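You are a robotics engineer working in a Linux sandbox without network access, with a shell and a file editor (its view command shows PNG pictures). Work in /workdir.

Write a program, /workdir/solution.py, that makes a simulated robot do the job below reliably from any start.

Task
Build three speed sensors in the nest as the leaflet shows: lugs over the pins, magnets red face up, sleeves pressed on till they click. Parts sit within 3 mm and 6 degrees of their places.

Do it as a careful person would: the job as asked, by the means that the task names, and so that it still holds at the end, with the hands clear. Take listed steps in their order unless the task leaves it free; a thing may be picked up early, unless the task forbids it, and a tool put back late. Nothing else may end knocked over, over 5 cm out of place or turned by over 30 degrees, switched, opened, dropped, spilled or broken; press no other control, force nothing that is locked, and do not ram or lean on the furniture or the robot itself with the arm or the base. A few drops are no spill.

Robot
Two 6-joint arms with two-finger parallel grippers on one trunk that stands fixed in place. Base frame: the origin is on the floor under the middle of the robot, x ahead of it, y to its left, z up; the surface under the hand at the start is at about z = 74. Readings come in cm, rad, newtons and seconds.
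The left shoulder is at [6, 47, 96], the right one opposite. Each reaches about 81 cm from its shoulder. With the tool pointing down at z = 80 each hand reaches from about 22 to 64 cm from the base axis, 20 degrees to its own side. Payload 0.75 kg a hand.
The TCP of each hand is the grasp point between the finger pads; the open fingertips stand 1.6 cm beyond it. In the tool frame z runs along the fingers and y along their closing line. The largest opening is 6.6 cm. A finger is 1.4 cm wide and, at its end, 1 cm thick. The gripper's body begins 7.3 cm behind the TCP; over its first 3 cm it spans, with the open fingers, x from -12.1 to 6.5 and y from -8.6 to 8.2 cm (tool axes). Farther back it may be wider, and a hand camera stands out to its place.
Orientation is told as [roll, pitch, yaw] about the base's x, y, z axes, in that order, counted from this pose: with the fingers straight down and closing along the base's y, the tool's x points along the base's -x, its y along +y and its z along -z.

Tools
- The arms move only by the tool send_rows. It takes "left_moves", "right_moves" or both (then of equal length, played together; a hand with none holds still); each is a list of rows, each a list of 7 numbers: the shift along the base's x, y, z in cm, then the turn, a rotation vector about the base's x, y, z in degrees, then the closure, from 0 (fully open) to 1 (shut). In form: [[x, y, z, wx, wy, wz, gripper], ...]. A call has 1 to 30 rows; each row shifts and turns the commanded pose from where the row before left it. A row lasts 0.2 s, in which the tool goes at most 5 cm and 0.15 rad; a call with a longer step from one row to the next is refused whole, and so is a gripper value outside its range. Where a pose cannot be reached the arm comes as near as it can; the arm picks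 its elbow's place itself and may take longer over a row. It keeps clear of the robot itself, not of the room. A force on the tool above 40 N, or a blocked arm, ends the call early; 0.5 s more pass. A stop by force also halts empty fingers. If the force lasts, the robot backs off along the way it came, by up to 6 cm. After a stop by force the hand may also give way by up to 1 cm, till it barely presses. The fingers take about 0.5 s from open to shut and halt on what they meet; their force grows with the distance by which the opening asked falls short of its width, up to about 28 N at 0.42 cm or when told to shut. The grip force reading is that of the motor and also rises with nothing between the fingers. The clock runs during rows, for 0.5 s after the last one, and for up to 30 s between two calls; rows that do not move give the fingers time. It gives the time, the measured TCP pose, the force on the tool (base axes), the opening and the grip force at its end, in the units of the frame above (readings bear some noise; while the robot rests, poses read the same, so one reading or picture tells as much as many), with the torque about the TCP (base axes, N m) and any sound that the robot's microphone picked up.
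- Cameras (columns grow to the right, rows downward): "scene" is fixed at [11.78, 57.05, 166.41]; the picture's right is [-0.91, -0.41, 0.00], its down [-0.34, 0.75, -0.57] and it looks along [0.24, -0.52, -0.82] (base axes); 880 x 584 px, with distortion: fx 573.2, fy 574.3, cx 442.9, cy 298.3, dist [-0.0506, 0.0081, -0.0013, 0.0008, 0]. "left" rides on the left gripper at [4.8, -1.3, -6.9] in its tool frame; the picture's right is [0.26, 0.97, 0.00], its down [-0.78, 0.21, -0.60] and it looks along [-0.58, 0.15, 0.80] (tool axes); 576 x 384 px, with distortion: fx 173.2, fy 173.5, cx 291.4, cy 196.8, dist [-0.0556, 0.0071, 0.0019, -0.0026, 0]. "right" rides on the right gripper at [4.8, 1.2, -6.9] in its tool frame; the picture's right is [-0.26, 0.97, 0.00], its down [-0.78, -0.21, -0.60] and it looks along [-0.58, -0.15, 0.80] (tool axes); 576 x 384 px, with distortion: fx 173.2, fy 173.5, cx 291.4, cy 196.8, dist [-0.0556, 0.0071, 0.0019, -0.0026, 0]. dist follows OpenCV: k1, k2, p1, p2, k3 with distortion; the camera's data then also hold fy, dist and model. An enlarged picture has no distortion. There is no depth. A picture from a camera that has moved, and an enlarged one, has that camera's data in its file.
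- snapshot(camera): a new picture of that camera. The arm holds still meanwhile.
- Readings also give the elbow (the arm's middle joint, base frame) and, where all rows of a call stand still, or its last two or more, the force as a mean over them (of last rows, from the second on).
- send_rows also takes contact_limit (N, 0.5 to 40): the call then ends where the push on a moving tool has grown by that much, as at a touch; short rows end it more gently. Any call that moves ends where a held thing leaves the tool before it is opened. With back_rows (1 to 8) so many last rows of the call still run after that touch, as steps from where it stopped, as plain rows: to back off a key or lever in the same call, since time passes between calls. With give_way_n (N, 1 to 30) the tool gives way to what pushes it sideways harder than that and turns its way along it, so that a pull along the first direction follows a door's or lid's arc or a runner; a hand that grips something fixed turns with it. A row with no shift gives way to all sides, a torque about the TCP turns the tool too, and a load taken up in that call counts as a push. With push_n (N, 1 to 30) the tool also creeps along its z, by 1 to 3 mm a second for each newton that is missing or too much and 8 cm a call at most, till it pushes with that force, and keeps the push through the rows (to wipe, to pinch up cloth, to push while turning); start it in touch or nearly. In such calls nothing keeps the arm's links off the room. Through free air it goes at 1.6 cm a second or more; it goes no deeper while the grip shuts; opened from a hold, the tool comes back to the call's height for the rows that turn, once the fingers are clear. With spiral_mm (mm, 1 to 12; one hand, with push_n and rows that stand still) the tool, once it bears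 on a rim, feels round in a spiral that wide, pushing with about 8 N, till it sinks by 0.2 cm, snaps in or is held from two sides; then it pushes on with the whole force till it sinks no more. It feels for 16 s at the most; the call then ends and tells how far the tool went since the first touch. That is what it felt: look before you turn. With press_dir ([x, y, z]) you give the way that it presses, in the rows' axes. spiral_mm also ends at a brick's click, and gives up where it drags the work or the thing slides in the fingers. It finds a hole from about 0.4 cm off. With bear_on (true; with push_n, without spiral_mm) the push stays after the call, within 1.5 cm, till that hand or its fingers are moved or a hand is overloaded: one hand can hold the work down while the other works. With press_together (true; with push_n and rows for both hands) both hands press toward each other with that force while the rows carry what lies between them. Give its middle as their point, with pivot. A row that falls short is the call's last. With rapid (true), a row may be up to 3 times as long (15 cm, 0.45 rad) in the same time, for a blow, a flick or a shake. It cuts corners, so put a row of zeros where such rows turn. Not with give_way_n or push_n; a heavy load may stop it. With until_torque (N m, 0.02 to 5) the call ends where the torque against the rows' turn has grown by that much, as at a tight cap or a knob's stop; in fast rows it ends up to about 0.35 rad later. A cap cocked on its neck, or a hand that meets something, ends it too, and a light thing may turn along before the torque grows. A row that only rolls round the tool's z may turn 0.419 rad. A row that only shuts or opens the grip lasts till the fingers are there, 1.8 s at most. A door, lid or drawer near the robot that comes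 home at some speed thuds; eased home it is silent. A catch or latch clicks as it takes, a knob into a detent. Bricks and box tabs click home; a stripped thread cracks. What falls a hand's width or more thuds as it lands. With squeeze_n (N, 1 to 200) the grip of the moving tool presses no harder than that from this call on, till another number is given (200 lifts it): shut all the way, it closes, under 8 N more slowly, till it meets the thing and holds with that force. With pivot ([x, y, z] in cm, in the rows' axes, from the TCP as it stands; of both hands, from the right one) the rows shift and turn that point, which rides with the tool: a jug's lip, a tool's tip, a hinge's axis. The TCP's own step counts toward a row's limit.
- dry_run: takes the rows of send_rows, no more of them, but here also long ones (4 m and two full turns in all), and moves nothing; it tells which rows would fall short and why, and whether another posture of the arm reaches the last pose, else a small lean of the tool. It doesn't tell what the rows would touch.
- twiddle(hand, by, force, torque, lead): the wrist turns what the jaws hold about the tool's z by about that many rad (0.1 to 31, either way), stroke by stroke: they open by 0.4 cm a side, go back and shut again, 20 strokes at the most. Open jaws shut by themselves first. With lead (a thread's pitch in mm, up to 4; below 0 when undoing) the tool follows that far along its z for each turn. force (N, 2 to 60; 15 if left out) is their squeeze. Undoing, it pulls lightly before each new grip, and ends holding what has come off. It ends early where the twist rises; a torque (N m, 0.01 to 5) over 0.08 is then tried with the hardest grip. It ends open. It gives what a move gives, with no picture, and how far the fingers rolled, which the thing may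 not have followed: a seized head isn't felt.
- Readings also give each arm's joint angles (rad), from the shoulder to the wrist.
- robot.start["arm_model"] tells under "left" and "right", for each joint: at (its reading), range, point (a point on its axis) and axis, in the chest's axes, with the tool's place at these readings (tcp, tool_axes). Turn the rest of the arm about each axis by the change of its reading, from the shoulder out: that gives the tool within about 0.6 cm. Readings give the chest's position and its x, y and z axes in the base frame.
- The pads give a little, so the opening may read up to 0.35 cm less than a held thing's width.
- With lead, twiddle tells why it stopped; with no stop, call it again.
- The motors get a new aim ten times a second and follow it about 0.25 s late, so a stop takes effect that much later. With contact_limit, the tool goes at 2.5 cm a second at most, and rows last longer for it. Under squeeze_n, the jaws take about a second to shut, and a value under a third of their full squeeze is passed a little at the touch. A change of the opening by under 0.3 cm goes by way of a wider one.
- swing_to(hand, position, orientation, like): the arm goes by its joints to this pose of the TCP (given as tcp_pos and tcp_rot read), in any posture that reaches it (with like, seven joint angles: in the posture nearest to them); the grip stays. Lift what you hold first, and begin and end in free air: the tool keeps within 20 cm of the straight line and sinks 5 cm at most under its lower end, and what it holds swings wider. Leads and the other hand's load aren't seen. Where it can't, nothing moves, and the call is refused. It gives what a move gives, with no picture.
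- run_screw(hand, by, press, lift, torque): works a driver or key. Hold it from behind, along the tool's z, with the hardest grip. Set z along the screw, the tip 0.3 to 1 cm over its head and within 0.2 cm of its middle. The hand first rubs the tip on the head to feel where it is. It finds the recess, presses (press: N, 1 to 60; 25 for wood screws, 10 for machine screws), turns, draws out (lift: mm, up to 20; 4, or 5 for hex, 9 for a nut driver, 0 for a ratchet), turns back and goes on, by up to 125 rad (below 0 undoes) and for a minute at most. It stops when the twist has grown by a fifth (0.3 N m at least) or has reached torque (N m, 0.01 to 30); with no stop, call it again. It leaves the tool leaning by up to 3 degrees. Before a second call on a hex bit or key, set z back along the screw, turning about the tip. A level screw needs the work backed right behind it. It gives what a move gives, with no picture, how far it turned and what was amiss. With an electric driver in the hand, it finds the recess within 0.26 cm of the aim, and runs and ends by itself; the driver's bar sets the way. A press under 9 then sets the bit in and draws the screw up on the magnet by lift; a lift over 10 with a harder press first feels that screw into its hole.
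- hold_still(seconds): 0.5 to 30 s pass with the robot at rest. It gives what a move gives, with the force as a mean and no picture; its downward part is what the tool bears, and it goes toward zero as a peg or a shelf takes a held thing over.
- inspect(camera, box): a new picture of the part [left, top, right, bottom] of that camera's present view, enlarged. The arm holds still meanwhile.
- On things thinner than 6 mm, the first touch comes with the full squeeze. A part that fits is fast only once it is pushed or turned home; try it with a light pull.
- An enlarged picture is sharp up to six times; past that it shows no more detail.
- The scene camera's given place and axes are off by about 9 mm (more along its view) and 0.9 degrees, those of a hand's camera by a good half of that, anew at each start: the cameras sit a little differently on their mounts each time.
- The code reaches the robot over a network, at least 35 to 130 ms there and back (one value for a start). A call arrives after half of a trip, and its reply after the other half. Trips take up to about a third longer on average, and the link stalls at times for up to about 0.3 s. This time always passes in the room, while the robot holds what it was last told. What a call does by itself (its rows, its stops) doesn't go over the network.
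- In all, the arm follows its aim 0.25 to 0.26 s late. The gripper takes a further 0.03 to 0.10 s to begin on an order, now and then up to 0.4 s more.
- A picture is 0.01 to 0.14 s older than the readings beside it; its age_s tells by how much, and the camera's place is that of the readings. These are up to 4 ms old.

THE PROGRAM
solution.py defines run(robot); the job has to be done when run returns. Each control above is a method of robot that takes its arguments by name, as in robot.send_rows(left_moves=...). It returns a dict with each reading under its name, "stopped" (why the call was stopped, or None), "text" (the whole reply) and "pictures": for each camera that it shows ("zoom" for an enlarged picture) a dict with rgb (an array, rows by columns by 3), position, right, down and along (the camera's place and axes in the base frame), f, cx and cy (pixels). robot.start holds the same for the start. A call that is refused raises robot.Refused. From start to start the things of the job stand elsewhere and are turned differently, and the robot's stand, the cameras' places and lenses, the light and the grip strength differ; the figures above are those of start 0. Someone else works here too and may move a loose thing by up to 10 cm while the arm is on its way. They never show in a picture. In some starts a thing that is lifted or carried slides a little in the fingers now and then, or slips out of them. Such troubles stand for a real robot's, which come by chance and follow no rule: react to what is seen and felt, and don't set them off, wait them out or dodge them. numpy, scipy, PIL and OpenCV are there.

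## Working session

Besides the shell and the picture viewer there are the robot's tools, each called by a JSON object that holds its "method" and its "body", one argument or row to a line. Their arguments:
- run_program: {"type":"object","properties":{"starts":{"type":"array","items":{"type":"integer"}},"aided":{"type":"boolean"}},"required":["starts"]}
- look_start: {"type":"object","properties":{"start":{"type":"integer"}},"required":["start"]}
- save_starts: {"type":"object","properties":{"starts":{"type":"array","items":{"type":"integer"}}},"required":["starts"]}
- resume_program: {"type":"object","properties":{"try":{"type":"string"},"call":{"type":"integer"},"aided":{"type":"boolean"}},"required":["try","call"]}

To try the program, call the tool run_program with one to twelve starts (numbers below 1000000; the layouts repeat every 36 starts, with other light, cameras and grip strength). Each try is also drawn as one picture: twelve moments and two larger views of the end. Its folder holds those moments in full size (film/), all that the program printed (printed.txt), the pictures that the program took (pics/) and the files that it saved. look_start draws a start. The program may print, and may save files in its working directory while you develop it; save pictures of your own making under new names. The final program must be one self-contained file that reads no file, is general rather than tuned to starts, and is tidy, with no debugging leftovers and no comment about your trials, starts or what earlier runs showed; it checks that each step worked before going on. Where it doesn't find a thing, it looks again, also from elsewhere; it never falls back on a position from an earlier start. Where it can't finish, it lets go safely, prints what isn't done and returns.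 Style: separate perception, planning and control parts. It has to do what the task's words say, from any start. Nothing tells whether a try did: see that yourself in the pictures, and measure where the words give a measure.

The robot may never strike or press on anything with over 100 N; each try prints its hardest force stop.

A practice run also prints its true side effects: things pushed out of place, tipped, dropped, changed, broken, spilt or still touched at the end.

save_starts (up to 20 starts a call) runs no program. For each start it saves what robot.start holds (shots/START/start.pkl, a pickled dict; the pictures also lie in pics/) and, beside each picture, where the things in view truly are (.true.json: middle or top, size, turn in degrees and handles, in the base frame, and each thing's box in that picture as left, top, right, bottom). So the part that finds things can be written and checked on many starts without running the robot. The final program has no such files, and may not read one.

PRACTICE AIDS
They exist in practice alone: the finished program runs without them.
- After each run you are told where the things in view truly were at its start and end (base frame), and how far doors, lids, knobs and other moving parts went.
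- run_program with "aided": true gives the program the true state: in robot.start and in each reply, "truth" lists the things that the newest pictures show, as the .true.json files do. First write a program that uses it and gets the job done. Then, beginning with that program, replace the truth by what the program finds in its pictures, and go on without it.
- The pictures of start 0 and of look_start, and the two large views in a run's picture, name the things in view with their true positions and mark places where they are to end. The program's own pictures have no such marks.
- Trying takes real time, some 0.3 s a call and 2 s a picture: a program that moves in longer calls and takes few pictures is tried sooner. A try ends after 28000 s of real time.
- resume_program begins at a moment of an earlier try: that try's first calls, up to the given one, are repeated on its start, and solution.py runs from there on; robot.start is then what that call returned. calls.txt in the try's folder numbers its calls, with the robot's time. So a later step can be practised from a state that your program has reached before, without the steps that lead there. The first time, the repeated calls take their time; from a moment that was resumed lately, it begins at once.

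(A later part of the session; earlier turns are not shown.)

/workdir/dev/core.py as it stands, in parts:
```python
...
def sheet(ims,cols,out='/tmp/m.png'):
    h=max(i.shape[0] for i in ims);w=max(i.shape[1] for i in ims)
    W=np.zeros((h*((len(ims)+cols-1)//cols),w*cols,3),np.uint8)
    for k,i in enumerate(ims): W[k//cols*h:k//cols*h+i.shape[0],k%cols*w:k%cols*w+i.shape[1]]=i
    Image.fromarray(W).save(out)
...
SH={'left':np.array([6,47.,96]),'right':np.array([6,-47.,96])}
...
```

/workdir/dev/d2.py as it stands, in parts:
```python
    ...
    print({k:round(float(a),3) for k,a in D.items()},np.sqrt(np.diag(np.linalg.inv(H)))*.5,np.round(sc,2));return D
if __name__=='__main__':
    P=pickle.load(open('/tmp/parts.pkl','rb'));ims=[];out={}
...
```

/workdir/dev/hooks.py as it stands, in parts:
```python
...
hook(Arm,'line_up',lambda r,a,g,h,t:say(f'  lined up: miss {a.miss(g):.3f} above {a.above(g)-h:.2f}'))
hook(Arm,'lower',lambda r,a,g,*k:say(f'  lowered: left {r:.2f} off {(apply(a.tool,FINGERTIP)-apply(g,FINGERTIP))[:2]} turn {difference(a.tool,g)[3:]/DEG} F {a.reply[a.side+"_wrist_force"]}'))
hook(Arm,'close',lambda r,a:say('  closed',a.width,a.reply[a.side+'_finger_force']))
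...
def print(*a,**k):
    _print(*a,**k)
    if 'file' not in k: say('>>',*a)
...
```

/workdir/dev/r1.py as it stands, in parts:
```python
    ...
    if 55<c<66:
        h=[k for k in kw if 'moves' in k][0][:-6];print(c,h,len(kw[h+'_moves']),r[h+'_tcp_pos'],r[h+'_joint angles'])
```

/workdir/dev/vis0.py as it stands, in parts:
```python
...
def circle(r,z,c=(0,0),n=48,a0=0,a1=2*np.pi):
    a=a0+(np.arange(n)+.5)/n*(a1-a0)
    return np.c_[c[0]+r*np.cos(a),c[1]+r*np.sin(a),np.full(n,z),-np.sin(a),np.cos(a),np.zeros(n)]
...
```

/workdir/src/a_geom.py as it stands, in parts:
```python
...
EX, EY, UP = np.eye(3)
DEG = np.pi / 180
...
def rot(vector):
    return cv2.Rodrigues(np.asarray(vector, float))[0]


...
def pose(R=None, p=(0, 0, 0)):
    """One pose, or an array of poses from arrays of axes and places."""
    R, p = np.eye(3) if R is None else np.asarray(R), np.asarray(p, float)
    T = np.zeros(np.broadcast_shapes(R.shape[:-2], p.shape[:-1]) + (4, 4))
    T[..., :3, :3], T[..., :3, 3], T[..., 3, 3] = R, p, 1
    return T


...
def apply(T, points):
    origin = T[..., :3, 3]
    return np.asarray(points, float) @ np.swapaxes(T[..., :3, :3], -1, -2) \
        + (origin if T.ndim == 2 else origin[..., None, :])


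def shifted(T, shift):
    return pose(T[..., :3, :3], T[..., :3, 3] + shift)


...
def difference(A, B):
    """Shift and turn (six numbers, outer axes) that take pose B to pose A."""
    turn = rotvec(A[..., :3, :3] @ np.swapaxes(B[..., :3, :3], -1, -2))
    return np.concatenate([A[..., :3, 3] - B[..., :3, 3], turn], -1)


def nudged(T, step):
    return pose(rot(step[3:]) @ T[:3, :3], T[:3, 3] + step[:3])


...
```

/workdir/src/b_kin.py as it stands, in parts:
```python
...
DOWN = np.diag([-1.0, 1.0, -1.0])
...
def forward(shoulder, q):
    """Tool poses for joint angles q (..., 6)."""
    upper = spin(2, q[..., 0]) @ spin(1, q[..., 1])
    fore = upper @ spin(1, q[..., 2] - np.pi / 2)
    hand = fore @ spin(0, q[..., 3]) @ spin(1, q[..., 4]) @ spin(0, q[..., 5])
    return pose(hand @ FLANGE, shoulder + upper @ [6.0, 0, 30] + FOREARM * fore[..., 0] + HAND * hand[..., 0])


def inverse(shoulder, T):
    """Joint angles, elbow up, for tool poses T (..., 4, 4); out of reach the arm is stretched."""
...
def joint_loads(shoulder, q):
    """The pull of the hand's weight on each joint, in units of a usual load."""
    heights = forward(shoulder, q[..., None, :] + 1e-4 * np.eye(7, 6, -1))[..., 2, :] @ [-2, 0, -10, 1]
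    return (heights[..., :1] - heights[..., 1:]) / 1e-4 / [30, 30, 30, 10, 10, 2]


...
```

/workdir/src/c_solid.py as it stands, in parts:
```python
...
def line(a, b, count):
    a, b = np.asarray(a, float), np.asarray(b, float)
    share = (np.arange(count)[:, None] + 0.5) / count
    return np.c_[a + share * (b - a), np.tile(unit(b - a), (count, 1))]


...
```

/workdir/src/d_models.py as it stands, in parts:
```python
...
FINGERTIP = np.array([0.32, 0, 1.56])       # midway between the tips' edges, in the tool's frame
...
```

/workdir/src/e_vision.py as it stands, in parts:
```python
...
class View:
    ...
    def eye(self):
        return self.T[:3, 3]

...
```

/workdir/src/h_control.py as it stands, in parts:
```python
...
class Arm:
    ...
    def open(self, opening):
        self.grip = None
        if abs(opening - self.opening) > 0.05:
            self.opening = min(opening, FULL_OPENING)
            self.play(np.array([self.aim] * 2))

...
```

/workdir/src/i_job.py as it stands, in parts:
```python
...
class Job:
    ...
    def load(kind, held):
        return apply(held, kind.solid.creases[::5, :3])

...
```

```bash
cd /workdir; export OMP_NUM_THREADS=1; sed -n '/STATE/,$p' runs/013_start0/log.txt | cut -c1-190 | head -90; cat dev/core.py
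```

```text
[180 370s] STATE head
[180 370s] MOVE head [56.25 15.14 77.37] tilt 0.0 yaw 120 to 2 stops 1
[180 370s]   grasp left cost 0.3 d 1.88 lean 7 az -30 q [-0.56  0.96  0.95  0.01  1.1  -0.04]
[182 377s]   #21 confirm head e0.88 c0.86 n222 moved [-0.01  0.03 -0.  ] [-0.07 -0.13 -0.01]
[182 377s]   grasp left cost 0.3 d 1.88 lean 7 az -30 q [-0.56  0.96  0.95  0.01  1.1  -0.04]
[186 382s]   #22 confirm head e0.89 c0.88 n430 moved [ 0.    0.01 -0.  ] [-0.08 -0.17  0.02]
[195 390s]   lined up: miss 0.045 above -0.76
[200 394s]   lowered: left -0.14 off [-0.14  0.02] turn [ 0.31  0.26 -0.11] F [-16.2, 10.9, 2.2]
[201 396s]   closed 1.79 16.5
[203 398s]   #23 held head e0.77 c0.95 n155 moved [ 0.    0.02 -0.04] [ 1.03  1.17 -0.12]
[203 398s]   stop ('[41.78  9.48 76.5 ] tilt 0.0 yaw 0', np.True_)
[207 408s]   #24 find_station nest e0.82 c1.00 n151 moved [ 0.02 -0.04  0.02] [-0.   -0.15  0.03]
[208 408s]   #25 held head e0.81 c0.98 n154 moved [0.01 0.   0.  ] [-0.08  0.11 -0.13]
[234 432s]   lined up: miss 0.049 above -0.57
[240 437s]   lowered: left 0.08 off [0.06 0.03] turn [-0.33 -0.16 -0.2 ] F [5.6, -2.1, 9.0]
[243 441s] STATE head
[243 441s] MOVE head [56.65 39.51 77.42] tilt 0.0 yaw -152 to 1 stops 1
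[243 441s]   grasp left cost 0.4 d 1.88 lean 8 az -212 q [-0.17  0.82  1.22  0.05  1.22 -2.77]
[246 454s]   #26 confirm head e0.91 c0.96 n211 moved [-0.03 -0.04 -0.  ] [-0.1  -0.28  0.02]
[246 454s]   grasp left cost 0.4 d 1.88 lean 8 az -212 q [-0.18  0.82  1.22  0.05  1.22 -2.77]
[250 459s]   #27 confirm head e0.89 c0.95 n419 moved [ 0.    0.   -0.02] [-0.14 -0.33  0.06]
[257 466s]   lined up: miss 0.009 above -0.05
[261 469s]   lowered: left -0.05 off [-0.12 -0.1 ] turn [-0.02  0.3   0.06] F [-17.6, 3.1, 1.8]
[262 471s]   closed 1.78 18.0
[264 473s]   #28 held head e0.71 c0.98 n184 moved [ 0.06 -0.11  0.04] [ 0.8  -0.9   0.22]
[264 473s]   stop ('[41.8   1.98 76.5 ] tilt 0.0 yaw 0', np.True_)
[268 487s]   #29 find_station nest e0.79 c1.00 n108 moved [-0.01 -0.02 -0.05] [ 0.   -0.09  0.05]
[269 487s]   #30 held head e0.88 c0.99 n184 moved [0.01 0.02 0.01] [-0.74  0.74 -0.3 ]
[288 506s]   lined up: miss 0.030 above -0.66
[293 510s]   lowered: left 0.02 off [ 0.09 -0.04] turn [-1.33 -0.81 -0.05] F [5.0, -5.5, 13.9]
[296 515s] STATE head
[296 515s] MOVE head [28.4  38.83 77.32] tilt 0.0 yaw 178 to 0 stops 1
[296 515s]   grasp left cost 0.9 d 1.88 lean 23 az -242 q [-0.54  0.29  2.33  0.26  0.88 -2.8 ]
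[299 524s]   #31 confirm head e0.91 c0.92 n213 moved [-0.03  0.04 -0.01] [ 0.03 -0.29  0.03]
[299 524s]   #32 recheck other e0.00 c0.00 n0 moved [0. 0. 0.] [0. 0. 0.]
[299 524s]   grasp left cost 0.9 d 1.88 lean 23 az -242 q [-0.53  0.29  2.33  0.26  0.88 -2.8 ]
[303 529s]   #33 confirm head e0.89 c0.91 n427 moved [-0.    0.01 -0.01] [-0.05 -0.37  0.11]
[306 532s]   lined up: miss 0.063 above 0.05
[310 535s]   lowered: left -0.03 off [ 0.17 -0.12] turn [-0.2  -0.37 -0.02] F [2.8, -1.4, 4.9]
[311 537s]   closed 1.78 16.8
[313 540s]   #34 held head e0.86 c0.69 n191 moved [ 0.11 -0.09 -0.01] [-0.13  0.37  0.09]
[313 540s]   stop ('[41.82 -5.52 76.5 ] tilt 0.0 yaw 0', np.True_)
[317 552s]   #35 find_station nest e0.70 c1.00 n133 moved [-0.   -0.   -0.06] [ 0.02 -0.07 -0.01]
[318 552s]   #36 held head e0.84 c0.95 n191 moved [-0.    0.01 -0.  ] [ 0.07  0.22 -0.13]
[340 573s]   lined up: miss 0.035 above -0.52
[345 577s]   lowered: left 0.13 off [ 0.15 -0.09] turn [-1.46 -1.46  0.45] F [2.1, -0.7, 11.0]
[348 582s] STATE ring
[348 582s] MOVE ring [30.2  -1.56 74.44] tilt 0.0 yaw -0 to 2 stops 2
[348 582s]   grasp left cost 0.0 d 2.71 lean 0 az -60 q [-1.11  0.93  1.1  -0.    1.11 -0.06]
[350 584s]   #37 confirm ring e0.92 c1.00 n184 moved [ 0.03 -0.01 -0.11] [-0.03 -0.31 -0.  ]
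[350 584s]   grasp left cost 0.0 d 2.71 lean 0 az -60 q [-1.11  0.93  1.09 -0.    1.11 -0.06]
[354 590s]   #38 confirm ring e0.92 c1.00 n366 moved [0.02 0.02 0.03] [-0.02 -0.16 -0.  ]
[360 596s]   lined up: miss 0.077 above -0.06
[364 599s]   lowered: left 0.00 off [ 0.05 -0.11] turn [-0.26 -0.05 -0.1 ] F [1.1, -2.5, 2.6]
[365 601s]   closed 2.61 17.1
[367 604s]   #39 held ring e0.86 c1.00 n164 moved [-0.04  0.11  0.02] [-0.15 -0.56 -0.  ]
[367 604s]   stop ('[41.78  9.48 77.4 ] tilt 0.0 yaw 15', np.True_)
[370 608s]   #40 find_station head e0.70 c0.90 n208 moved [ 0.05 -0.06 -0.  ] [ 0.02 -0.05 -0.07]
[371 608s]   #41 held ring e0.82 c1.00 n165 moved [-0.  0. -0.] [ 0.06  0.11 -0.  ]
[379 617s]   lined up: miss 0.035 above -0.15
[385 622s]   lowered: left 0.09 off [0.08 0.13] turn [ 0.23 -0.49 -0.09] F [4.5, -4.9, 10.0]
[388 627s] STATE ring
[388 627s] MOVE ring [ 30.72 -13.06  74.38] tilt 0.0 yaw 0 to 0 stops 2
[388 627s]   grasp right cost 0.0 d 2.71 lean 0 az 60 q [ 0.94  0.59  1.79  0.    0.76 -0.11]
[391 636s]   #42 confirm ring e0.89 c1.00 n184 moved [-0.    0.03  0.03] [ 0.22 -0.19 -0.  ]
[391 636s]   #43 recheck other e1.00 c1.00 n9 moved [0.09 0.16 0.  ] [0.   0.   0.05]
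[391 636s]   grasp right cost 0.0 d 2.71 lean 0 az 60 q [ 0.94  0.59  1.79 -0.    0.76 -0.1 ]
[395 641s]   #44 confirm ring e0.86 c1.00 n366 moved [-0.01  0.    0.02] [ 0.09 -0.09 -0.  ]
[406 650s]   lined up: miss 0.050 above -0.21
[410 654s]   lowered: left 0.00 off [ 0.26 -0.09] turn [ 0.19 -0.45 -0.28] F [3.9, 3.3, 5.1]
[411 656s]   closed 2.59 17.7
[413 658s]   #45 held ring e0.83 c1.00 n163 moved [ 0.1  -0.21  0.02] [ 0.07 -0.54  0.01]
[413 658s]   stop ('[41.82 -5.52 77.4 ] tilt 0.0 yaw -15', np.True_)
[416 663s]   #46 find_station head e0.72 c0.90 n208 moved [ 0.04 -0.06 -0.05] [ 0.08  0.   -0.04]
[417 663s]   #47 held ring e0.77 c1.00 n164 moved [-0.01 -0.   -0.  ] [0.02 0.07 0.  ]
[428 674s]   lined up: miss 0.039 above -0.51
[433 678s]   lowered: left 0.11 off [-0.1  -0.08] turn [ 0.32  0.04 -0.46] F [1.0, 1.7, 10.5]
[436 683s] STATE ring
[436 683s] MOVE ring [58.06 -6.52 74.38] tilt 0.0 yaw -0 to 1 stops 2
[436 683s]   grasp right cost 2.1 d 2.71 lean -30 az -150 q [ 0.69  1.01  1.04 -0.15  0.58 -2.87]
[439 692s]   #48 confirm ring e0.88 c1.00 n184 moved [-0.05  0.04 -0.01] [ 0.17 -0.05 -0.  ]
[439 692s]   #49 recheck coil e0.86 c0.78 n145 moved [-0.09 -0.02 -0.  ] [0.02 0.   0.  ]
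[439 692s]   grasp right cost 2.1 d 2.71 lean -30 az -150 q [ 0.69  1.01  1.04 -0.15  0.58 -2.87]
[443 697s]   #50 confirm ring e0.90 c1.00 n371 moved [ 0.02 -0.01  0.  ] [0.16 0.12 0.  ]
[448 702s]   lined up: miss 0.047 above -0.21
[456 708s]   lowered: left 0.14 off [-0.06 -0.06] turn [-0.4   0.21  0.11] F [-14.8, -14.4, 3.3]
[457 710s]   closed 2.55 18.1
[459 713s]   #51 held ring e0.89 c1.00 n160 moved [-0.03  0.37  0.06] [ 0.61 -0.21 -0.01]
[459 713s]   stop ('[41.8   1.98 77.4 ] tilt 0.0 yaw -31', np.True_)
[462 718s]   #52 find_station head e0.80 c0.85 n213 moved [-0.01 -0.01  0.01] [0.14 0.04 0.01]
import pickle,json,glob,time,sys
from PIL import Image
for f in sorted(glob.glob('/workdir/src/*.py')): exec(compile(open(f).read(),f,'exec'))
np.set_printoptions(precision=3,suppress=True,linewidth=170)
def sheet(ims,cols,out='/tmp/m.png'):
    h=max(i.shape[0] for i in ims);w=max(i.shape[1] for i in ims)
    W=np.zeros((h*((len(ims)+cols-1)//cols),w*cols,3),np.uint8)
    for k,i in enumerate(ims): W[k//cols*h:k//cols*h+i.shape[0],k%cols*w:k%cols*w+i.shape[1]]=i
    Image.fromarray(W).save(out)
def draw(v,solid,T,k=1,crop=None,text=None,im=None,col=(255,255,0)):
    if im is None: im=cv2.resize((255*(v.image.clip(0,255)/255.)**.7).astype(np.uint8),None,fx=k,fy=k,interpolation=cv2.INTER_CUBIC)
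    L=v.local(apply(T,solid.edges(apply(inv(T),v.eye))[:,:3]))
    for u in v.pixels(L[v.sees(L)]): cv2.circle(im,tuple(np.round(((u+.5)*k-.5)*16).astype(int)),14,col,-1,cv2.LINE_AA,4)
    if crop:
        c=v.pixels(v.local(apply(T,solid.middle)))*k;im=cv2.getRectSubPix(im,(crop,crop),tuple(map(float,c)))
    if text: cv2.putText(im,text,(3,14),0,.45,(255,0,255),1)
    return im
SH={'left':np.array([6,47.,96]),'right':np.array([6,-47.,96])}
def campose(p):
    u,_,v=np.linalg.svd(np.array([p['right'],p['down'],p['along']]).T);return pose(u@v,p['position'])
def load2(run,want=lambda t:True):
    log=pickle.load(open(f'/workdir/runs/{run}/log.pkl','rb'));o=[];n=2;F=sorted(glob.glob(f'/workdir/runs/{run}/pics/*.png'));st=log[0][2]
    M={h:inv(pose(Rotation.from_euler('xyz',st[h+'_tcp_rot']).as_matrix()@DOWN,st[h+'_tcp_pos']))@campose(st['pictures'][h]) for h in SH}
    for k,c,d in log:
        if k in('move','start'): last=d;continue
        n+=1
        if k.startswith('zoom') and want(d['tag']):
            p=d['pictures']['zoom'];h=k[5:];v=View(dict(p,rgb=np.array(Image.open(F[n]).convert('RGB'))),campose(p));v.hand=h;v.width=last[h+'_width'];v.tag=d['tag']
            v.q=inverse(SH[h],v.T@inv(M[h]));v.M=M[h];o.append(v)
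    return o
```

```bash
cd /workdir; export OMP_NUM_THREADS=1; cat > dev/k1.py <<'EOF'
exec(open('/workdir/dev/core.py').read())
def loadsteps(run):
    views,fits,steps=pickle.load(open(f'/workdir/runs/{run}/log.pkl','rb'))
    return steps
def qof(r,side):
    axes = Rotation.from_euler("xyz", r[side + "_tcp_rot"]).as_matrix() @ DOWN
    return inverse(SH[side], pose(axes, r[side + "_tcp_pos"]))
def replay(run,st0):
    steps=loadsteps(run)
    aim={s:inverse(SH[s],shifted(forward(SH[s],qof(st0,s)),0.9*UP)) for s in SH}
    out=[]
    return steps
if __name__=='__main__':
    steps=loadsteps('013_start0')
    a,b=int(sys.argv[1]),int(sys.argv[2])
    prev=None
    for n,kw,r in steps:
        if a<=n<=b:
            side='left' if 'left_moves' in kw else 'right'
            rows=np.array(kw[side+'_moves']);q=qof(r,side);T=forward(SH[side],q)
            q0=qof(prev,side);T0=forward(SH[side],q0)
            Tc=T0.copy()
            for row in rows: Tc=nudged(Tc,np.r_[row[:3],row[3:6]*DEG])
            dq=inverse(SH[side],Tc)-q0
            print(n,f'{r["clock"]-prev["clock"]:.1f}s',len(rows),'cmd',(dq*1e3).round(1),'got',((q-q0)*1e3).round(1),'tip',((apply(T,FINGERTIP)-apply(T0,FINGERTIP))*10).round(1),r[side+'_wrist_force'])
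        prev=r
EOF
python3 dev/k1.py 185 243
```

```text
185 1.6s 5 cmd [  1.6  48.3  36.1  -3.2 -71.4   3.6] got [  3.2  -2.9  56.5  -3.8 -75.1  12.1] tip [  0.7   0.8 -14.4] [6.5, -4.6, 3.3]
187 1.1s 1 cmd [ -7.9  14.7 -35.2   8.3  14.7 -18.4] got [ -1.2   2.2 -12.8  -0.1  -1.3 -12.1] tip [ 2.7 -2.6  2.7] [-17.4, 12.2, 1.2]
188 0.8s 1 cmd [-0.1  8.8 -6.5  0.4 12.1  9.5] got [-3.9  7.8 -7.3  7.1  7.  -2.5] tip [-0.9 -0.4 -2.4] [-11.7, 7.2, 3.1]
189 0.8s 1 cmd [ 6.1  3.6 23.7 -7.6 -0.4  6.1] got [ 2.9  4.6  8.4 -6.9  5.6  6.4] tip [-3.6  2.7 -5.4] [1.3, -2.0, 3.1]
190 0.8s 1 cmd [  0.9   8.  -10.6   0.6 -32.8  -0.4] got [  1.2   8.7   0.5  -3.4 -26.4   2.1] tip [ 3.4 -2.2 -4.7] [-9.4, 4.9, 3.1]
191 0.8s 1 cmd [ -0.4   4.5  20.2   6.7 -10.4 -15.5] got [ -0.2   1.9  14.9   7.3 -16.3  -8.4] tip [-0.5  1.8 -5.3] [3.7, -2.8, 4.6]
192 0.8s 1 cmd [  0.1   8.8 -12.3  -7.1   7.3   9.4] got [-0.1  7.2 -1.4 -2.6  1.1  1. ] tip [-1.2  0.1 -3.8] [-8.8, 5.2, 2.8]
193 0.9s 1 cmd [ 0.1  4.5 -8.6 -1.   2.4  5.1] got [ 0.5  5.1 -4.3 -0.2  2.2  0.6] tip [ 0.1  0.2 -1.7] [-18.0, 10.9, 0.9]
194 1.0s 1 cmd [ -0.4   2.3  -3.5  -0.6 -25.8   4.3] got [  0.1   5.3  -9.3  -4.2 -13.4   8.6] tip [ 3.6 -3.2 -0. ] [-17.6, 10.3, 3.8]
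195 0.8s 1 cmd [ -0.7 -45.   25.6   8.6  12.8 -18.9] got [-0.2  2.7  7.7  4.2  3.9 -7. ] tip [-2.8  2.6 -4. ] [17.9, -11.2, -5.9]
196 0.8s 1 cmd [ -0.3  39.6   0.1  -0.7 -22.7   9.4] got [ -0.4  -0.9   9.1   4.3 -17.   -4.4] tip [ 1.1 -0.  -1.9] [7.5, -5.4, 2.9]
197 0.8s 1 cmd [  0.1   7.8 -14.6  -6.3   6.3   7.1] got [ 0.2  0.8 -3.3 -2.   2.3  8.1] tip [ 0.2 -0.4  0.5] [-17.9, 11.5, 1.2]
198 0.8s 1 cmd [ -0.3   6.6  -3.3  -2.5   4.1 -16.8] got [ 0.6  2.7 -0.9 -6.4 -0.   0.3] tip [-0.7 -0.7 -1.3] [-10.7, 6.6, 3.7]
199 0.8s 1 cmd [-5.1  4.1 -2.4  9.7  3.9 -1. ] got [-0.   3.3 -2.4  0.9  1.3 -9.3] tip [-0.   0.2 -1.2] [-8.5, 5.8, 3.0]
200 0.9s 1 cmd [-0.6  1.  -0.3  2.2  2.9 10.9] got [-2.5  3.7 -1.3  4.9  7.8  7.5] tip [-1.9  0.7 -1.9] [-16.2, 10.9, 2.2]
201 1.6s 3 cmd [ 0.  0. -0. -0.  0. -0.] got [-0.7  0.2  1.7  5.7 -6.7 -1.2] tip [ 1.1  0.1 -0.5] [-10.7, 7.6, 3.4]
202 2.6s 10 cmd [  -0.  -132.9 -107.9   -3.   189.8    1.8] got [  -4.   -77.9 -119.9   -4.   195.7   -1.8] tip [ 1.9 -4.6 79.1] [-0.6, -1.2, -6.5]
204 6.9s 30 cmd [-186.  -203.9  368.9 -135.1  -10.4 1809.4] got [-158.  -154.3  253.5 -189.5  116.5 1823.9] tip [-134.3  -53.3   13.5] [16.4, -13.8, -2.7]
205 1.4s 4 cmd [-14.7 -10.2  17.7  -3.6   8.3 123. ] got [-11.6  -9.8  11.9  -8.8  16.  127.9] tip [-9.6 -2.   2.5] [15.9, -14.5, -3.4]
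206 1.5s 4 cmd [-0.  0.  0.  0.  0.  0.] got [-0.8 -0.2 -0.4  1.4  1.8 -2. ] tip [-0.3  0.1  0.2] [14.2, -12.7, -3.0]
209 2.0s 5 cmd [ -21.5  -27.3   80.5   49.  -124.5  -24.4] got [ -21.9  -24.5   79.3   45.  -118.5  -15.5] tip [  2.   -3.4 -12.6] [15.5, -13.8, -2.5]
210 2.2s 8 cmd [   2.5   99.1   50.1  -17.2 -113.2   32.9] got [   0.1   33.4   83.9   -9.8 -132.    28.7] tip [ -2.3   1.1 -41.2] [3.6, -2.4, 4.6]
211 0.8s 1 cmd [  0.1  24.7 -49.9   8.4  36.3 -18.6] got [ -0.6  26.1 -37.2   4.5  32.3 -14.3] tip [ 1.2 -0.7 -3.2] [-12.5, 12.2, 1.6]
212 0.8s 1 cmd [  4.2   2.8  18.3  -7.3 -16.1  10.6] got [ 0.1  8.2 -4.1 -1.2 -0.5  1.1] tip [ 0.  -0.3 -3.1] [0.7, -0.6, 3.7]
213 0.8s 1 cmd [  0.6  -0.8  14.1  -3.2 -19.5   6.9] got [  0.8   0.6   9.8  -5.4 -18.4   8.9] tip [ 0.2 -0.9 -3. ] [1.7, -2.3, 4.7]
214 0.8s 1 cmd [ -0.2   8.6   6.5   9.4  -7.5 -14. ] got [ 1.4  8.7  6.8 -0.2 -7.3  0.6] tip [-1.   2.  -6.3] [1.8, -2.6, 4.3]
215 0.9s 1 cmd [-6.3 -0.5  0.6  1.5 -6.3 -0.2] got [ -0.   -1.   10.7   2.1 -14.3  -4.6] tip [ 0.1  0.7 -2.5] [5.0, -3.3, 3.2]
216 0.8s 1 cmd [ -1.5   9.4 -28.   -9.1  16.5  11.4] got [ -2.3   6.8 -17.4  -1.9   9.6   2.1] tip [ 0.8 -3.   1.2] [-11.8, 11.8, 0.7]
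217 0.8s 1 cmd [  7.5 -28.6  13.6   6.9  -5.4   2.8] got [ 3.2  0.  -5.5  1.8  8.6  8.8] tip [1.4 1.3 1.5] [1.8, -2.1, -1.9]
218 0.8s 1 cmd [ -5.9  -6.8  13.   -0.7  -9.8 -12.9] got [-0.1 -0.1  8.7 -0.2 -7.3 -3.9] tip [-1.   0.9 -2.3] [10.8, -10.5, -1.2]
219 0.8s 1 cmd [-2.3 -3.   5.6 -0.7 -7.5 -1.7] got [ -1.7  -2.1  11.1  -0.6 -14.4  -7.3] tip [-0.8 -0.3 -2. ] [15.3, -12.8, -1.8]
220 0.8s 1 cmd [ -0.8  42.1 -33.7   0.2  20.6  12.2] got [ -2.8   2.6 -11.7   0.3   7.6   9.8] tip [ 0.3 -2.3  1.8] [-12.9, 12.3, 0.0]
221 0.8s 1 cmd [  8.9 -29.5  13.1  -0.3  -4.1 -10.2] got [ 2.4  2.  -3.9 -2.2  8.8 -7.9] tip [-0.1  1.1  0.2] [-3.3, 3.5, -3.9]
222 0.9s 1 cmd [-0.3 -5.4 10.   2.  -9.3  9.2] got [-0.3 -1.1  1.3  4.3 -0.6 -1.9] tip [0.3 0.6 0.1] [10.6, -9.8, -2.4]
223 0.8s 1 cmd [ 0.1 -4.5  8.7 -6.9 -8.6  5.4] got [ 2.1  0.8  7.3 -5.  -8.8  8.9] tip [-0.3  0.5 -2.3] [11.4, -12.0, -2.3]
224 0.8s 1 cmd [ -5.8  -1.5   2.6   6.2  -4.6 -13.8] got [  0.1  -1.    6.   -0.1 -10.5  -0.3] tip [ 0.4 -0.2 -1.2] [13.6, -11.3, -2.7]
225 0.8s 1 cmd [ -2.1  44.5 -36.5   2.3  25.1  -2.3] got [ -5.    0.4 -13.    7.5  13.   -8.4] tip [ 0.2 -1.8  3.2] [-12.6, 11.9, 1.6]
226 0.8s 1 cmd [  8.  -31.6  12.1  -8.7  -2.1  10.3] got [ 3.2 -0.3 -0.7 -8.7  4.4  7.4] tip [-0.4  0.2  0.6] [-2.4, 2.2, -2.0]
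227 0.8s 1 cmd [-0.3 -4.8  8.9  6.7 -6.  -9.5] got [ 0.   0.7 -0.1  2.6  0.5 -1.8] tip [ 0.2  0.5 -0.4] [10.5, -10.4, -1.9]
228 0.9s 1 cmd [-0.3 -5.   9.3  1.2 -7.4 -0.2] got [ 0.8  0.   7.6  1.  -6.4 -2.6] tip [-0.4  1.3 -2.1] [13.3, -13.8, -1.7]
229 0.8s 1 cmd [-5.4 -1.5  2.7  0.1 -5.4 10.4] got [-0.4 -2.9  6.4  0.1 -9.3  4. ] tip [ 0.2 -0.3 -0.3] [11.8, -10.0, -2.2]
230 0.8s 1 cmd [ -0.8  42.7 -36.5  -0.2  24.5  -9.5] got [ -4.    3.8 -19.    4.9  17.4  -7.7] tip [ 0.5 -2.2  3.1] [-12.0, 12.8, 1.1]
231 0.8s 1 cmd [  6.7 -31.4  12.4  -7.6  -6.9   8. ] got [ 3.4  0.5  5.6 -6.4 -7.7  7.5] tip [ 0.3  0.5 -1.7] [11.6, -10.9, -2.9]
232 0.8s 1 cmd [-0.2 -4.8  9.2  6.4 -3.4 -8.7] got [ 1.  -0.1  6.2  1.1 -2.3  0.4] tip [-0.6  1.7 -1.6] [13.2, -13.2, -2.4]
233 0.8s 1 cmd [-5.8 -2.   3.7  0.1 -4.6 -1. ] got [-0.6 -1.   1.7  1.4 -2.2 -7. ] tip [0. 0. 0.] [12.3, -11.1, -3.2]
234 0.8s 1 cmd [-0.7 -1.   2.  -7.  -2.3 10.9] got [-0.3  0.5 -0.9  0.7  1.4  7.3] tip [-0.1 -0.   0. ] [13.4, -12.1, -2.2]
235 0.8s 1 cmd [-0.  47.8 -0.9 -0.1 -5.1  2. ] got [  1.1   2.9   9.1  -5.1 -17.9   3.6] tip [ 0.  -0.4 -4. ] [4.2, -2.7, 4.4]
236 0.9s 1 cmd [ 0.   4.7  2.  -0.5 -6.6  3.7] got [ 0.   2.5  1.1  1.9 -1.4  3.7] tip [-0.1  0.6 -1.6] [-3.5, 5.7, 5.1]
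237 0.8s 1 cmd [ 0.   4.7  2.  -0.5 -6.6  3.8] got [ 0.6  7.7 -1.4 -2.3 -5.5  2.3] tip [ 0.2 -0.3 -3.6] [2.8, 0.5, 5.4]
238 0.8s 1 cmd [ 0.   4.8  1.8 -0.5 -6.5  2.4] got [ -0.6   2.6   5.9   0.8 -11.    0.1] tip [-0.2  0.1 -3. ] [6.3, -3.4, 7.5]
239 0.8s 1 cmd [ 0.   1.9  0.7 -0.2 -2.5  0.4] got [ 0.7 -0.3  1.4 -1.6 -2.3  3.4] tip [ 0.1 -0.  -0.2] [4.8, -2.8, 8.9]
240 0.8s 1 cmd [ 0.   1.6  0.6 -0.2 -2.1  0.4] got [ 0.   0.6 -0.5 -0.2 -0.4 -1.9] tip [ 0.1 -0.1 -0.2] [5.6, -2.1, 9.0]
241 1.0s 2 cmd [  5.5 -19.1 -17.6   0.7   8.8  -5.1] got [ 0.6  0.4 -6.6 -0.7  9.   2.1] tip [ 0.3 -0.2  1.6] [-0.4, 0.0, 0.7]
242 1.2s 2 cmd [ 0.  0.  0.  0. -0.  0.] got [-0.5 -0.6  1.7  0.5 -5.5 -0.6] tip [ 0.5 -0.5 -0.2] [5.7, -4.9, 1.0]
243 2.0s 7 cmd [ -0.  -86.5 -48.7  10.1 112.2 -21.7] got [ -0.7 -44.3 -63.4   8.4 124.5 -17.5] tip [ 1.1 -0.9 41. ] [0.9, -1.5, -7.6]
```

```bash
cd /workdir; export OMP_NUM_THREADS=1; cat > dev/k2.py <<'EOF'
exec(open('/workdir/dev/core.py').read())
import matplotlib;matplotlib.use('Agg');import matplotlib.pyplot as plt
def qof(r,side):
    axes = Rotation.from_euler("xyz", r[side + "_tcp_rot"]).as_matrix() @ DOWN
    return inverse(SH[side], pose(axes, r[side + "_tcp_pos"]))
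def jac(side,q):
    T=forward(SH[side],q+1e-5*np.eye(7,6,-1));return (difference(T[1:],T[0])/1e-5)
def data(run,start):
    steps=pickle.load(open(f'/workdir/runs/{run}/log.pkl','rb'))[2]
    st=pickle.load(open(f'/workdir/shots/{start}/start.pkl','rb'))
    C={s:shifted(forward(SH[s],qof(st,s)),0.9*UP) for s in SH};out={s:[] for s in SH}
    for n,kw,r in steps:
        side='left' if 'left_moves' in kw else 'right'
        A=[inverse(SH[side],C[side])]
        for row in kw[side+'_moves']:
            C[side]=nudged(C[side],np.r_[row[:3],np.array(row[3:6])*DEG]);A.append(inverse(SH[side],C[side]))
        q=qof(r,side);J=jac(side,q)
        tau=J@np.r_[np.array(r[side+'_wrist_force'])/100,r[side+'_moment']]
        out[side].append(dict(n=n,A=np.array(A),q=q,tau=tau,t=r['clock'],stop=r['stopped'],g=kw[side+'_moves'][-1][6],w=r[side+'_width'],qr=r[side+'_joint angles']))
    return out
if __name__=='__main__':
    D=data('013_start0',0)
    fig,ax=plt.subplots(4,6,figsize=(20,12))
    for i,s in enumerate(SH):
        d=[x for x in D[s] if x['n']<700];print(s,len(d),[x['n'] for x in D[s] if x['stop']])
        e=np.array([x['A'][-1]-x['q'] for x in d])*1e3;tau=np.array([x['tau'] for x in d]);n=[x['n'] for x in d]
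        for j in range(6):
            ax[2*i,j].scatter(e[:,j],tau[:,j],c=n,s=8);ax[2*i,j].set_title(f'{s} q{j}');ax[2*i+1,j].plot(n,e[:,j],'.')
    plt.tight_layout();plt.savefig('/tmp/m.png',dpi=75)
EOF
python3 dev/k2.py
```

```text
Traceback (most recent call last):
  File "/workdir/dev/k2.py", line 2, in <module>
    import matplotlib;matplotlib.use('Agg');import matplotlib.pyplot as plt
    ^^^^^^^^^^^^^^^^^
ModuleNotFoundError: No module named 'matplotlib'
```

```bash
cd /workdir; export OMP_NUM_THREADS=1; cat > dev/plot.py <<'EOF'
def plot(series,title='',w=330,h=240,xl=None,yl=None,lines=False):
    im=np.full((h,w,3),255,np.uint8);cols=[(200,0,0),(0,130,0),(0,0,220),(200,120,0),(150,0,180),(0,150,150)]
    X=np.concatenate([s[0] for s in series]);Y=np.concatenate([s[1] for s in series])
    xl=xl or (np.percentile(X,.5),np.percentile(X,99.5));yl=yl or (np.percentile(Y,.5),np.percentile(Y,99.5))
    P=lambda x,y:(int(np.clip(35+(x-xl[0])/(xl[1]-xl[0]+1e-9)*(w-45),0,w)),int(np.clip(h-20-(y-yl[0])/(yl[1]-yl[0]+1e-9)*(h-40),0,h)))
    cv2.line(im,P(xl[0],0),P(xl[1],0),(190,190,190));cv2.line(im,P(0,yl[0]),P(0,yl[1]),(190,190,190))
    for k,(x,y) in enumerate(series):
        pts=[P(a,b) for a,b in zip(x,y)]
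        for p in pts: cv2.circle(im,p,1,cols[k%6],-1)
        if lines: cv2.polylines(im,[np.array(pts)],False,cols[k%6])
    t=lambda s,p:cv2.putText(im,s,p,0,.38,(0,0,0),1)
    t(title,(60,12));t(f'{yl[1]:.3g}',(0,24));t(f'{yl[0]:.3g}',(0,h-20));t(f'{xl[0]:.3g}',(30,h-5));t(f'{xl[1]:.3g}',(w-40,h-5))
    return im
EOF
python3 - <<'EOF'
s=open('/workdir/dev/k2.py').read()
s=s.replace("import matplotlib;matplotlib.use('Agg');import matplotlib.pyplot as plt","exec(open('/workdir/dev/plot.py').read())")
s=s[:s.index("    fig,ax")]+'''    ims=[]
    for i,s in enumerate(SH):
        d=[x for x in D[s] if x['n']<700];print(s,len(d),[x['n'] for x in D[s] if x['stop']])
        e=np.array([x['A'][-1]-x['q'] for x in d])*1e3;tau=np.array([x['tau'] for x in d]);n=np.array([x['n'] for x in d])
        ims+=[plot([(e[:,j],tau[:,j])],f'{s} q{j} tau vs e',w=280) for j in range(6)]+[plot([(n,e[:,j])],'e vs n',w=280) for j in range(6)]
    sheet(ims,6)
'''
open('/workdir/dev/k2.py','w').write(s)
EOF
python3 dev/k2.py
```

```text
left 241 []
right 269 []
```

View /tmp/m.png

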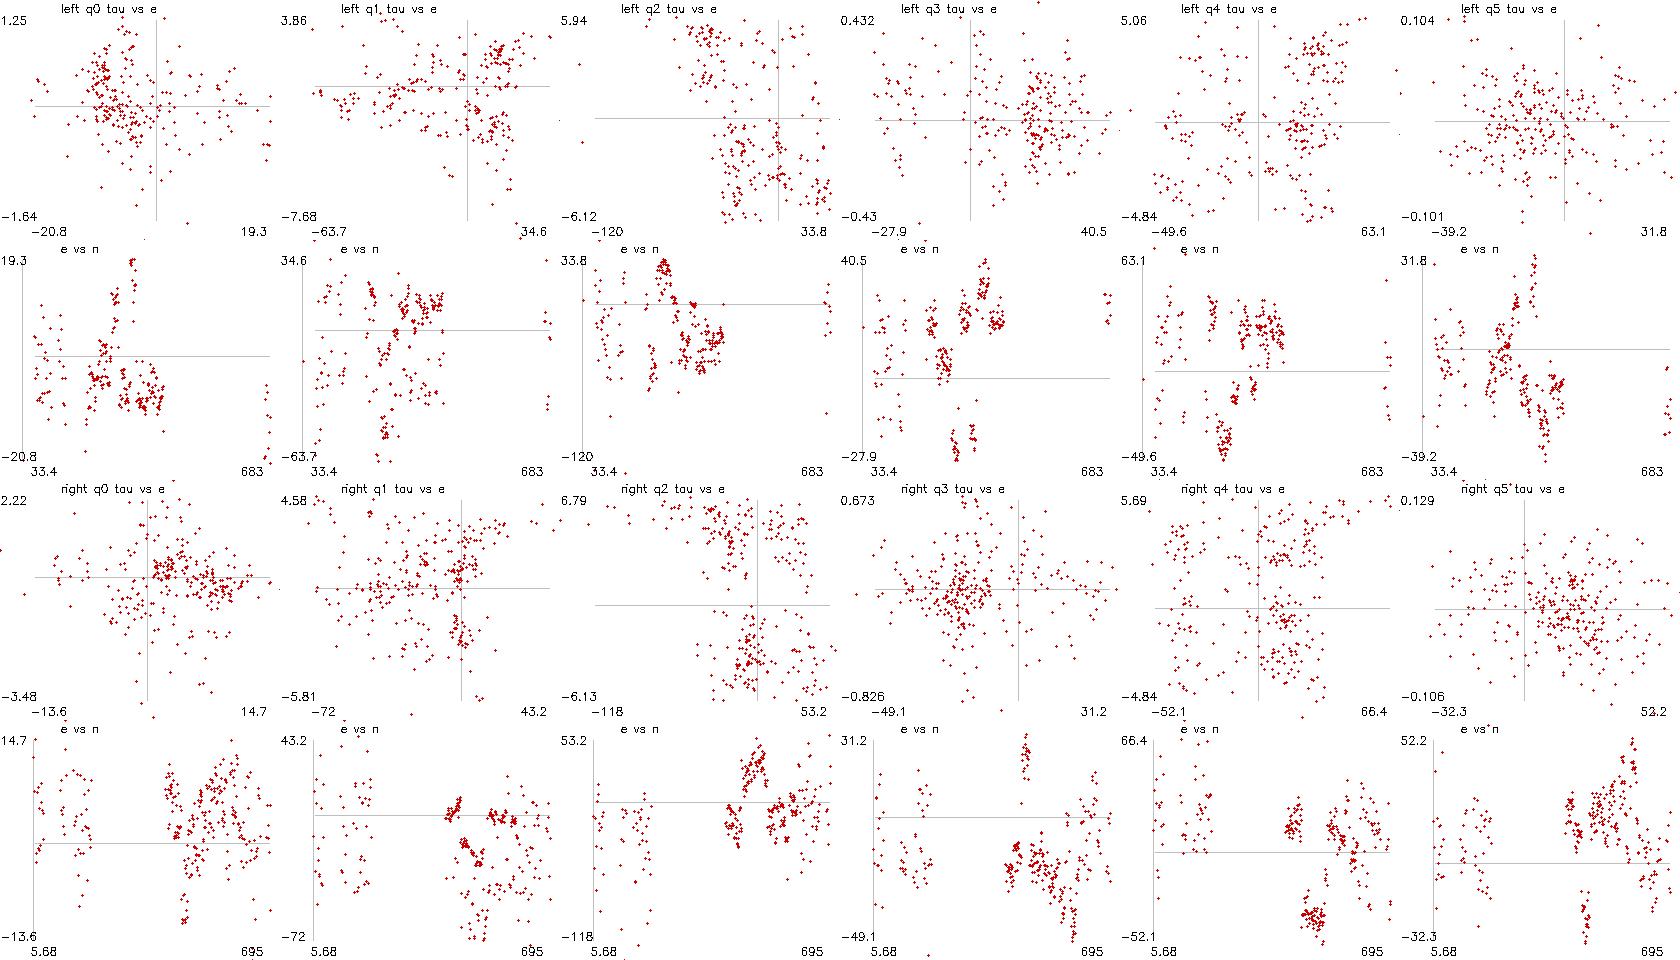

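```bash
cd /workdir; export OMP_NUM_THREADS=1; cat > dev/k3.py <<'EOF'
__name__='x';exec(open('/workdir/dev/k2.py').read())
D=data('013_start0',0)
ims=[]
for s in SH:
    d=[x for x in D[s] if x['n']<1200];n=np.array([x['n'] for x in d]);print([x['n'] for x in d if x['stop']])
    C=forward(SH[s],np.array([x['A'][-1] for x in d]));Q=np.array([x['q'] for x in d]);T=forward(SH[s],Q)
    e=difference(C,T);et=np.einsum('nji,nj->ni',T[:,:3,:3],e[:,3:])
    ims+=[plot([(n,e[:,j]) for j in range(3)],'pos',w=560,h=300),plot([(n,e[:,j]*1e3) for j in range(3,6)],'rot base',w=560,h=300),plot([(n,et[:,j]*1e3) for j in range(3)],'rot tool',w=560,h=300)]
sheet(ims,3)
EOF
python3 dev/k3.py
```

```text
[]
[]
```

View /tmp/m.png

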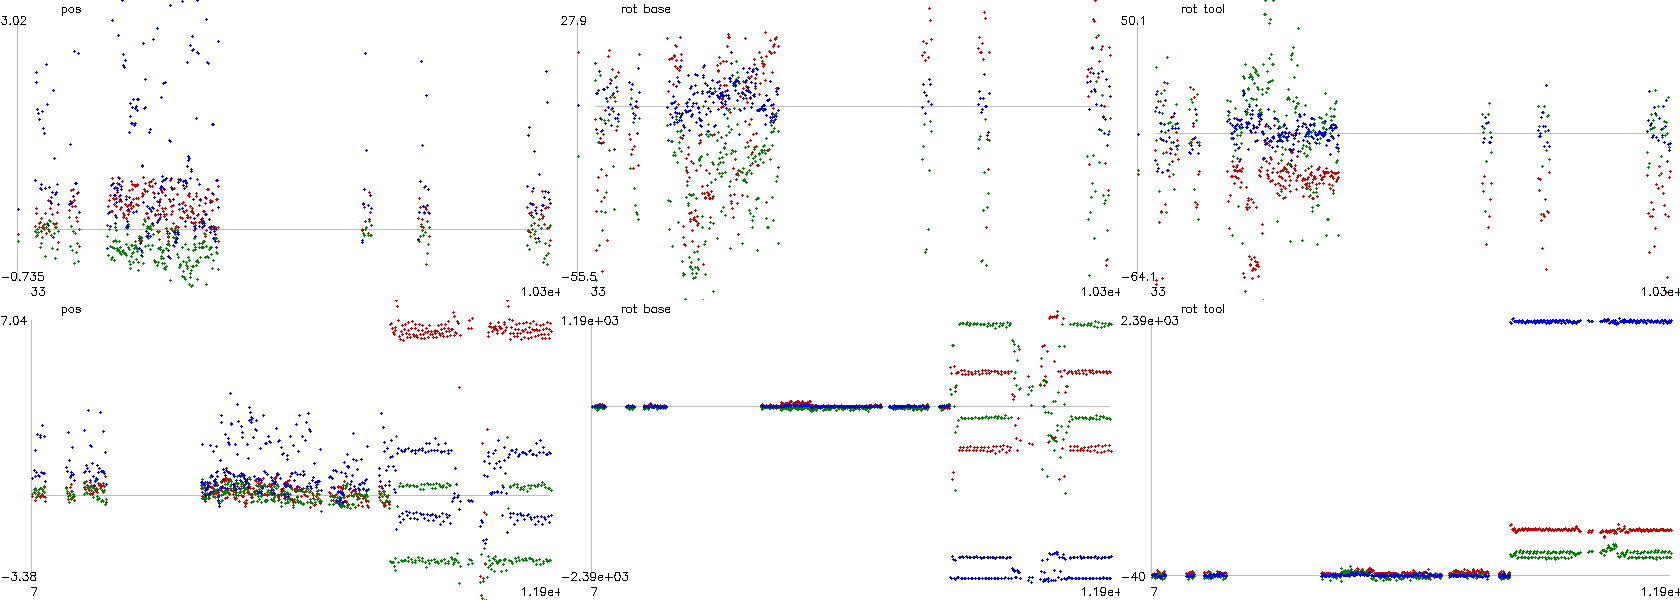

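```bash
cd /workdir; export OMP_NUM_THREADS=1; grep -n '!!' runs/013_start0/log.txt | head; cat > dev/k4.py <<'EOF'
__name__='x';exec(open('/workdir/dev/k2.py').read())
D=data('013_start0',0)
steps=pickle.load(open(f'/workdir/runs/013_start0/log.pkl','rb'))[2];tprev={b[0]:a[2]['clock'] for a,b in zip(steps,steps[1:])}
def prep(s,nmax):
    S=[]
    for a,b in zip(D[s],D[s][1:]):
        k=len(b['A'])-1;gap=b['t']-a['t']-k*.2-.5
        if b['n']<nmax and k<=8 and gap<3 and b['g']==a['g']: S.append((a,b,k,max(gap,0)))
    return S
def sim(s,S,p,dt=.025):
    off=p[:6]*[.1,.1,.1,.01,.01,.01];band,tau,creep,sag,sag2,c=p[6:42].reshape(6,6);delay=p[42]
    K=np.array([x[2] for x in S]);gap=np.array([x[3] for x in S])
    A=np.array([np.vstack([x[1]['A']]+[x[1]['A'][-1:]]*(8-x[2])) for x in S]);C=forward(SH[s],A)
    C=pose(C[...,:3,:3]@rot(off[3:]),C[...,:3,3]+off[:3]);A=inverse(SH[s],C)
    q=np.array([x[0]['q'] for x in S]);L=joint_loads(SH[s],q);L2=np.zeros_like(L);L2[:,1]=np.sin(q[:,1]+.2);L2[:,2]=np.cos(q[:,1]+q[:,2]-np.pi/2)
    bias=(sag*L+sag2*L2+c)*1e-3;r=np.arange(len(S))
    def adv(q,aim,h):
        e=aim+bias-q;b=np.abs(band)*1e-3;ec=np.clip(e,-b,b)
        return q+(e-ec)*(1-np.exp(-h/np.abs(tau)))+ec*(1-np.exp(-h*np.abs(creep)))
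    for _ in range(10): q=adv(q,A[:,0],gap[:,None]/10)
    N=60;T=K*.2+.5
    for i in range(N):
        u=np.clip(((i+.5)/N*T-delay)/.2,0,K);k=np.minimum(u.astype(int),7);f=(u-k)[:,None]
        q=adv(q,A[r,k]*(1-f)+A[r,k+1]*f,T[:,None]/N)
    return q,A[r,K]+bias
P={}
for s,nmax in(('left',1200),('right',470)):
    S=prep(s,nmax);Q=np.array([x[1]['q'] for x in S])
    p0=np.r_[np.zeros(6),[3.5,16,9,4,5,5.5],[.15]*6,[.05]*6,np.zeros(18),.1]
    sc=np.r_[[5]*6,[10]*6,[.3]*6,[.3]*6,[20]*18,.05]
    f=lambda p:np.r_[((sim(s,S,p)[0]-Q)*1e3).ravel(),(p-p0)/sc]
    p=least_squares(f,p0,loss='soft_l1',f_scale=.7,max_nfev=40,x_scale=sc).x;P[s]=p
    r=(sim(s,S,p)[0]-Q)*1e3
    print(s,len(S),'off',p[:6],'delay',p[42]);print(p[6:42].reshape(6,6));print('mad',np.median(np.abs(r),0),'p90',np.percentile(np.abs(r),90,axis=0))
pickle.dump(P,open('/tmp/P.pkl','wb'))
EOF
python3 dev/k4.py
```

```text
127:[507 769s]    !! None ['heard: thud']
143:[540 812s]    !! None ['heard: thud']
159:[570 854s]    !! None ['heard: thud']
175:[603 901s]    !! None ['heard: thud']
206:[730 1123s]    !! None ['heard: thud, thud']
225:[827 1317s]    !! None ['right hand out of reach, approached as far as the arm can: row 2 (row 2: the arm is stretched; short by 0.5 cm and 0.087 rad)']
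left 170 off [-0.642  0.037  1.81   2.018 -1.458 -0.096] delay 0.029353110475741895
[[ 3.106 23.81   8.811  2.25   4.591  3.131]
 [ 0.141  0.171  0.207  0.275  0.163  0.209]
 [ 0.001  0.048  0.196  0.135  0.167  0.303]
 [ 0.    -7.748  9.468  3.529  1.138  6.97 ]
 [-0.    24.184 -5.123  0.     0.    -0.   ]
 [-0.    18.718  5.823  0.966 -1.985 -0.186]]
mad [0.599 1.475 2.234 1.561 3.107 2.234] p90 [1.91  4.826 8.108 4.1   7.202 5.817]
right 71 off [ 0.389  0.41  -2.172 -1.568 -1.372 -0.006] delay 0.045410004115541996
[[  4.658  20.186  10.4     2.1     4.049   3.6  ]
 [  0.037   0.117   0.167   0.259   0.166   0.1  ]
 [  0.329   0.019   0.376  -0.      0.285   0.147]
 [  0.      5.767  26.481   5.944  -8.145  -6.014]
 [ -0.      5.79  -13.361  -0.      0.     -0.   ]
 [  1.345   5.862  -7.458  -0.711   5.41   -0.007]]
mad [0.551 1.125 2.26  1.683 3.005 1.812] p90 [2.199 4.402 8.257 5.5   6.862 5.702]
```

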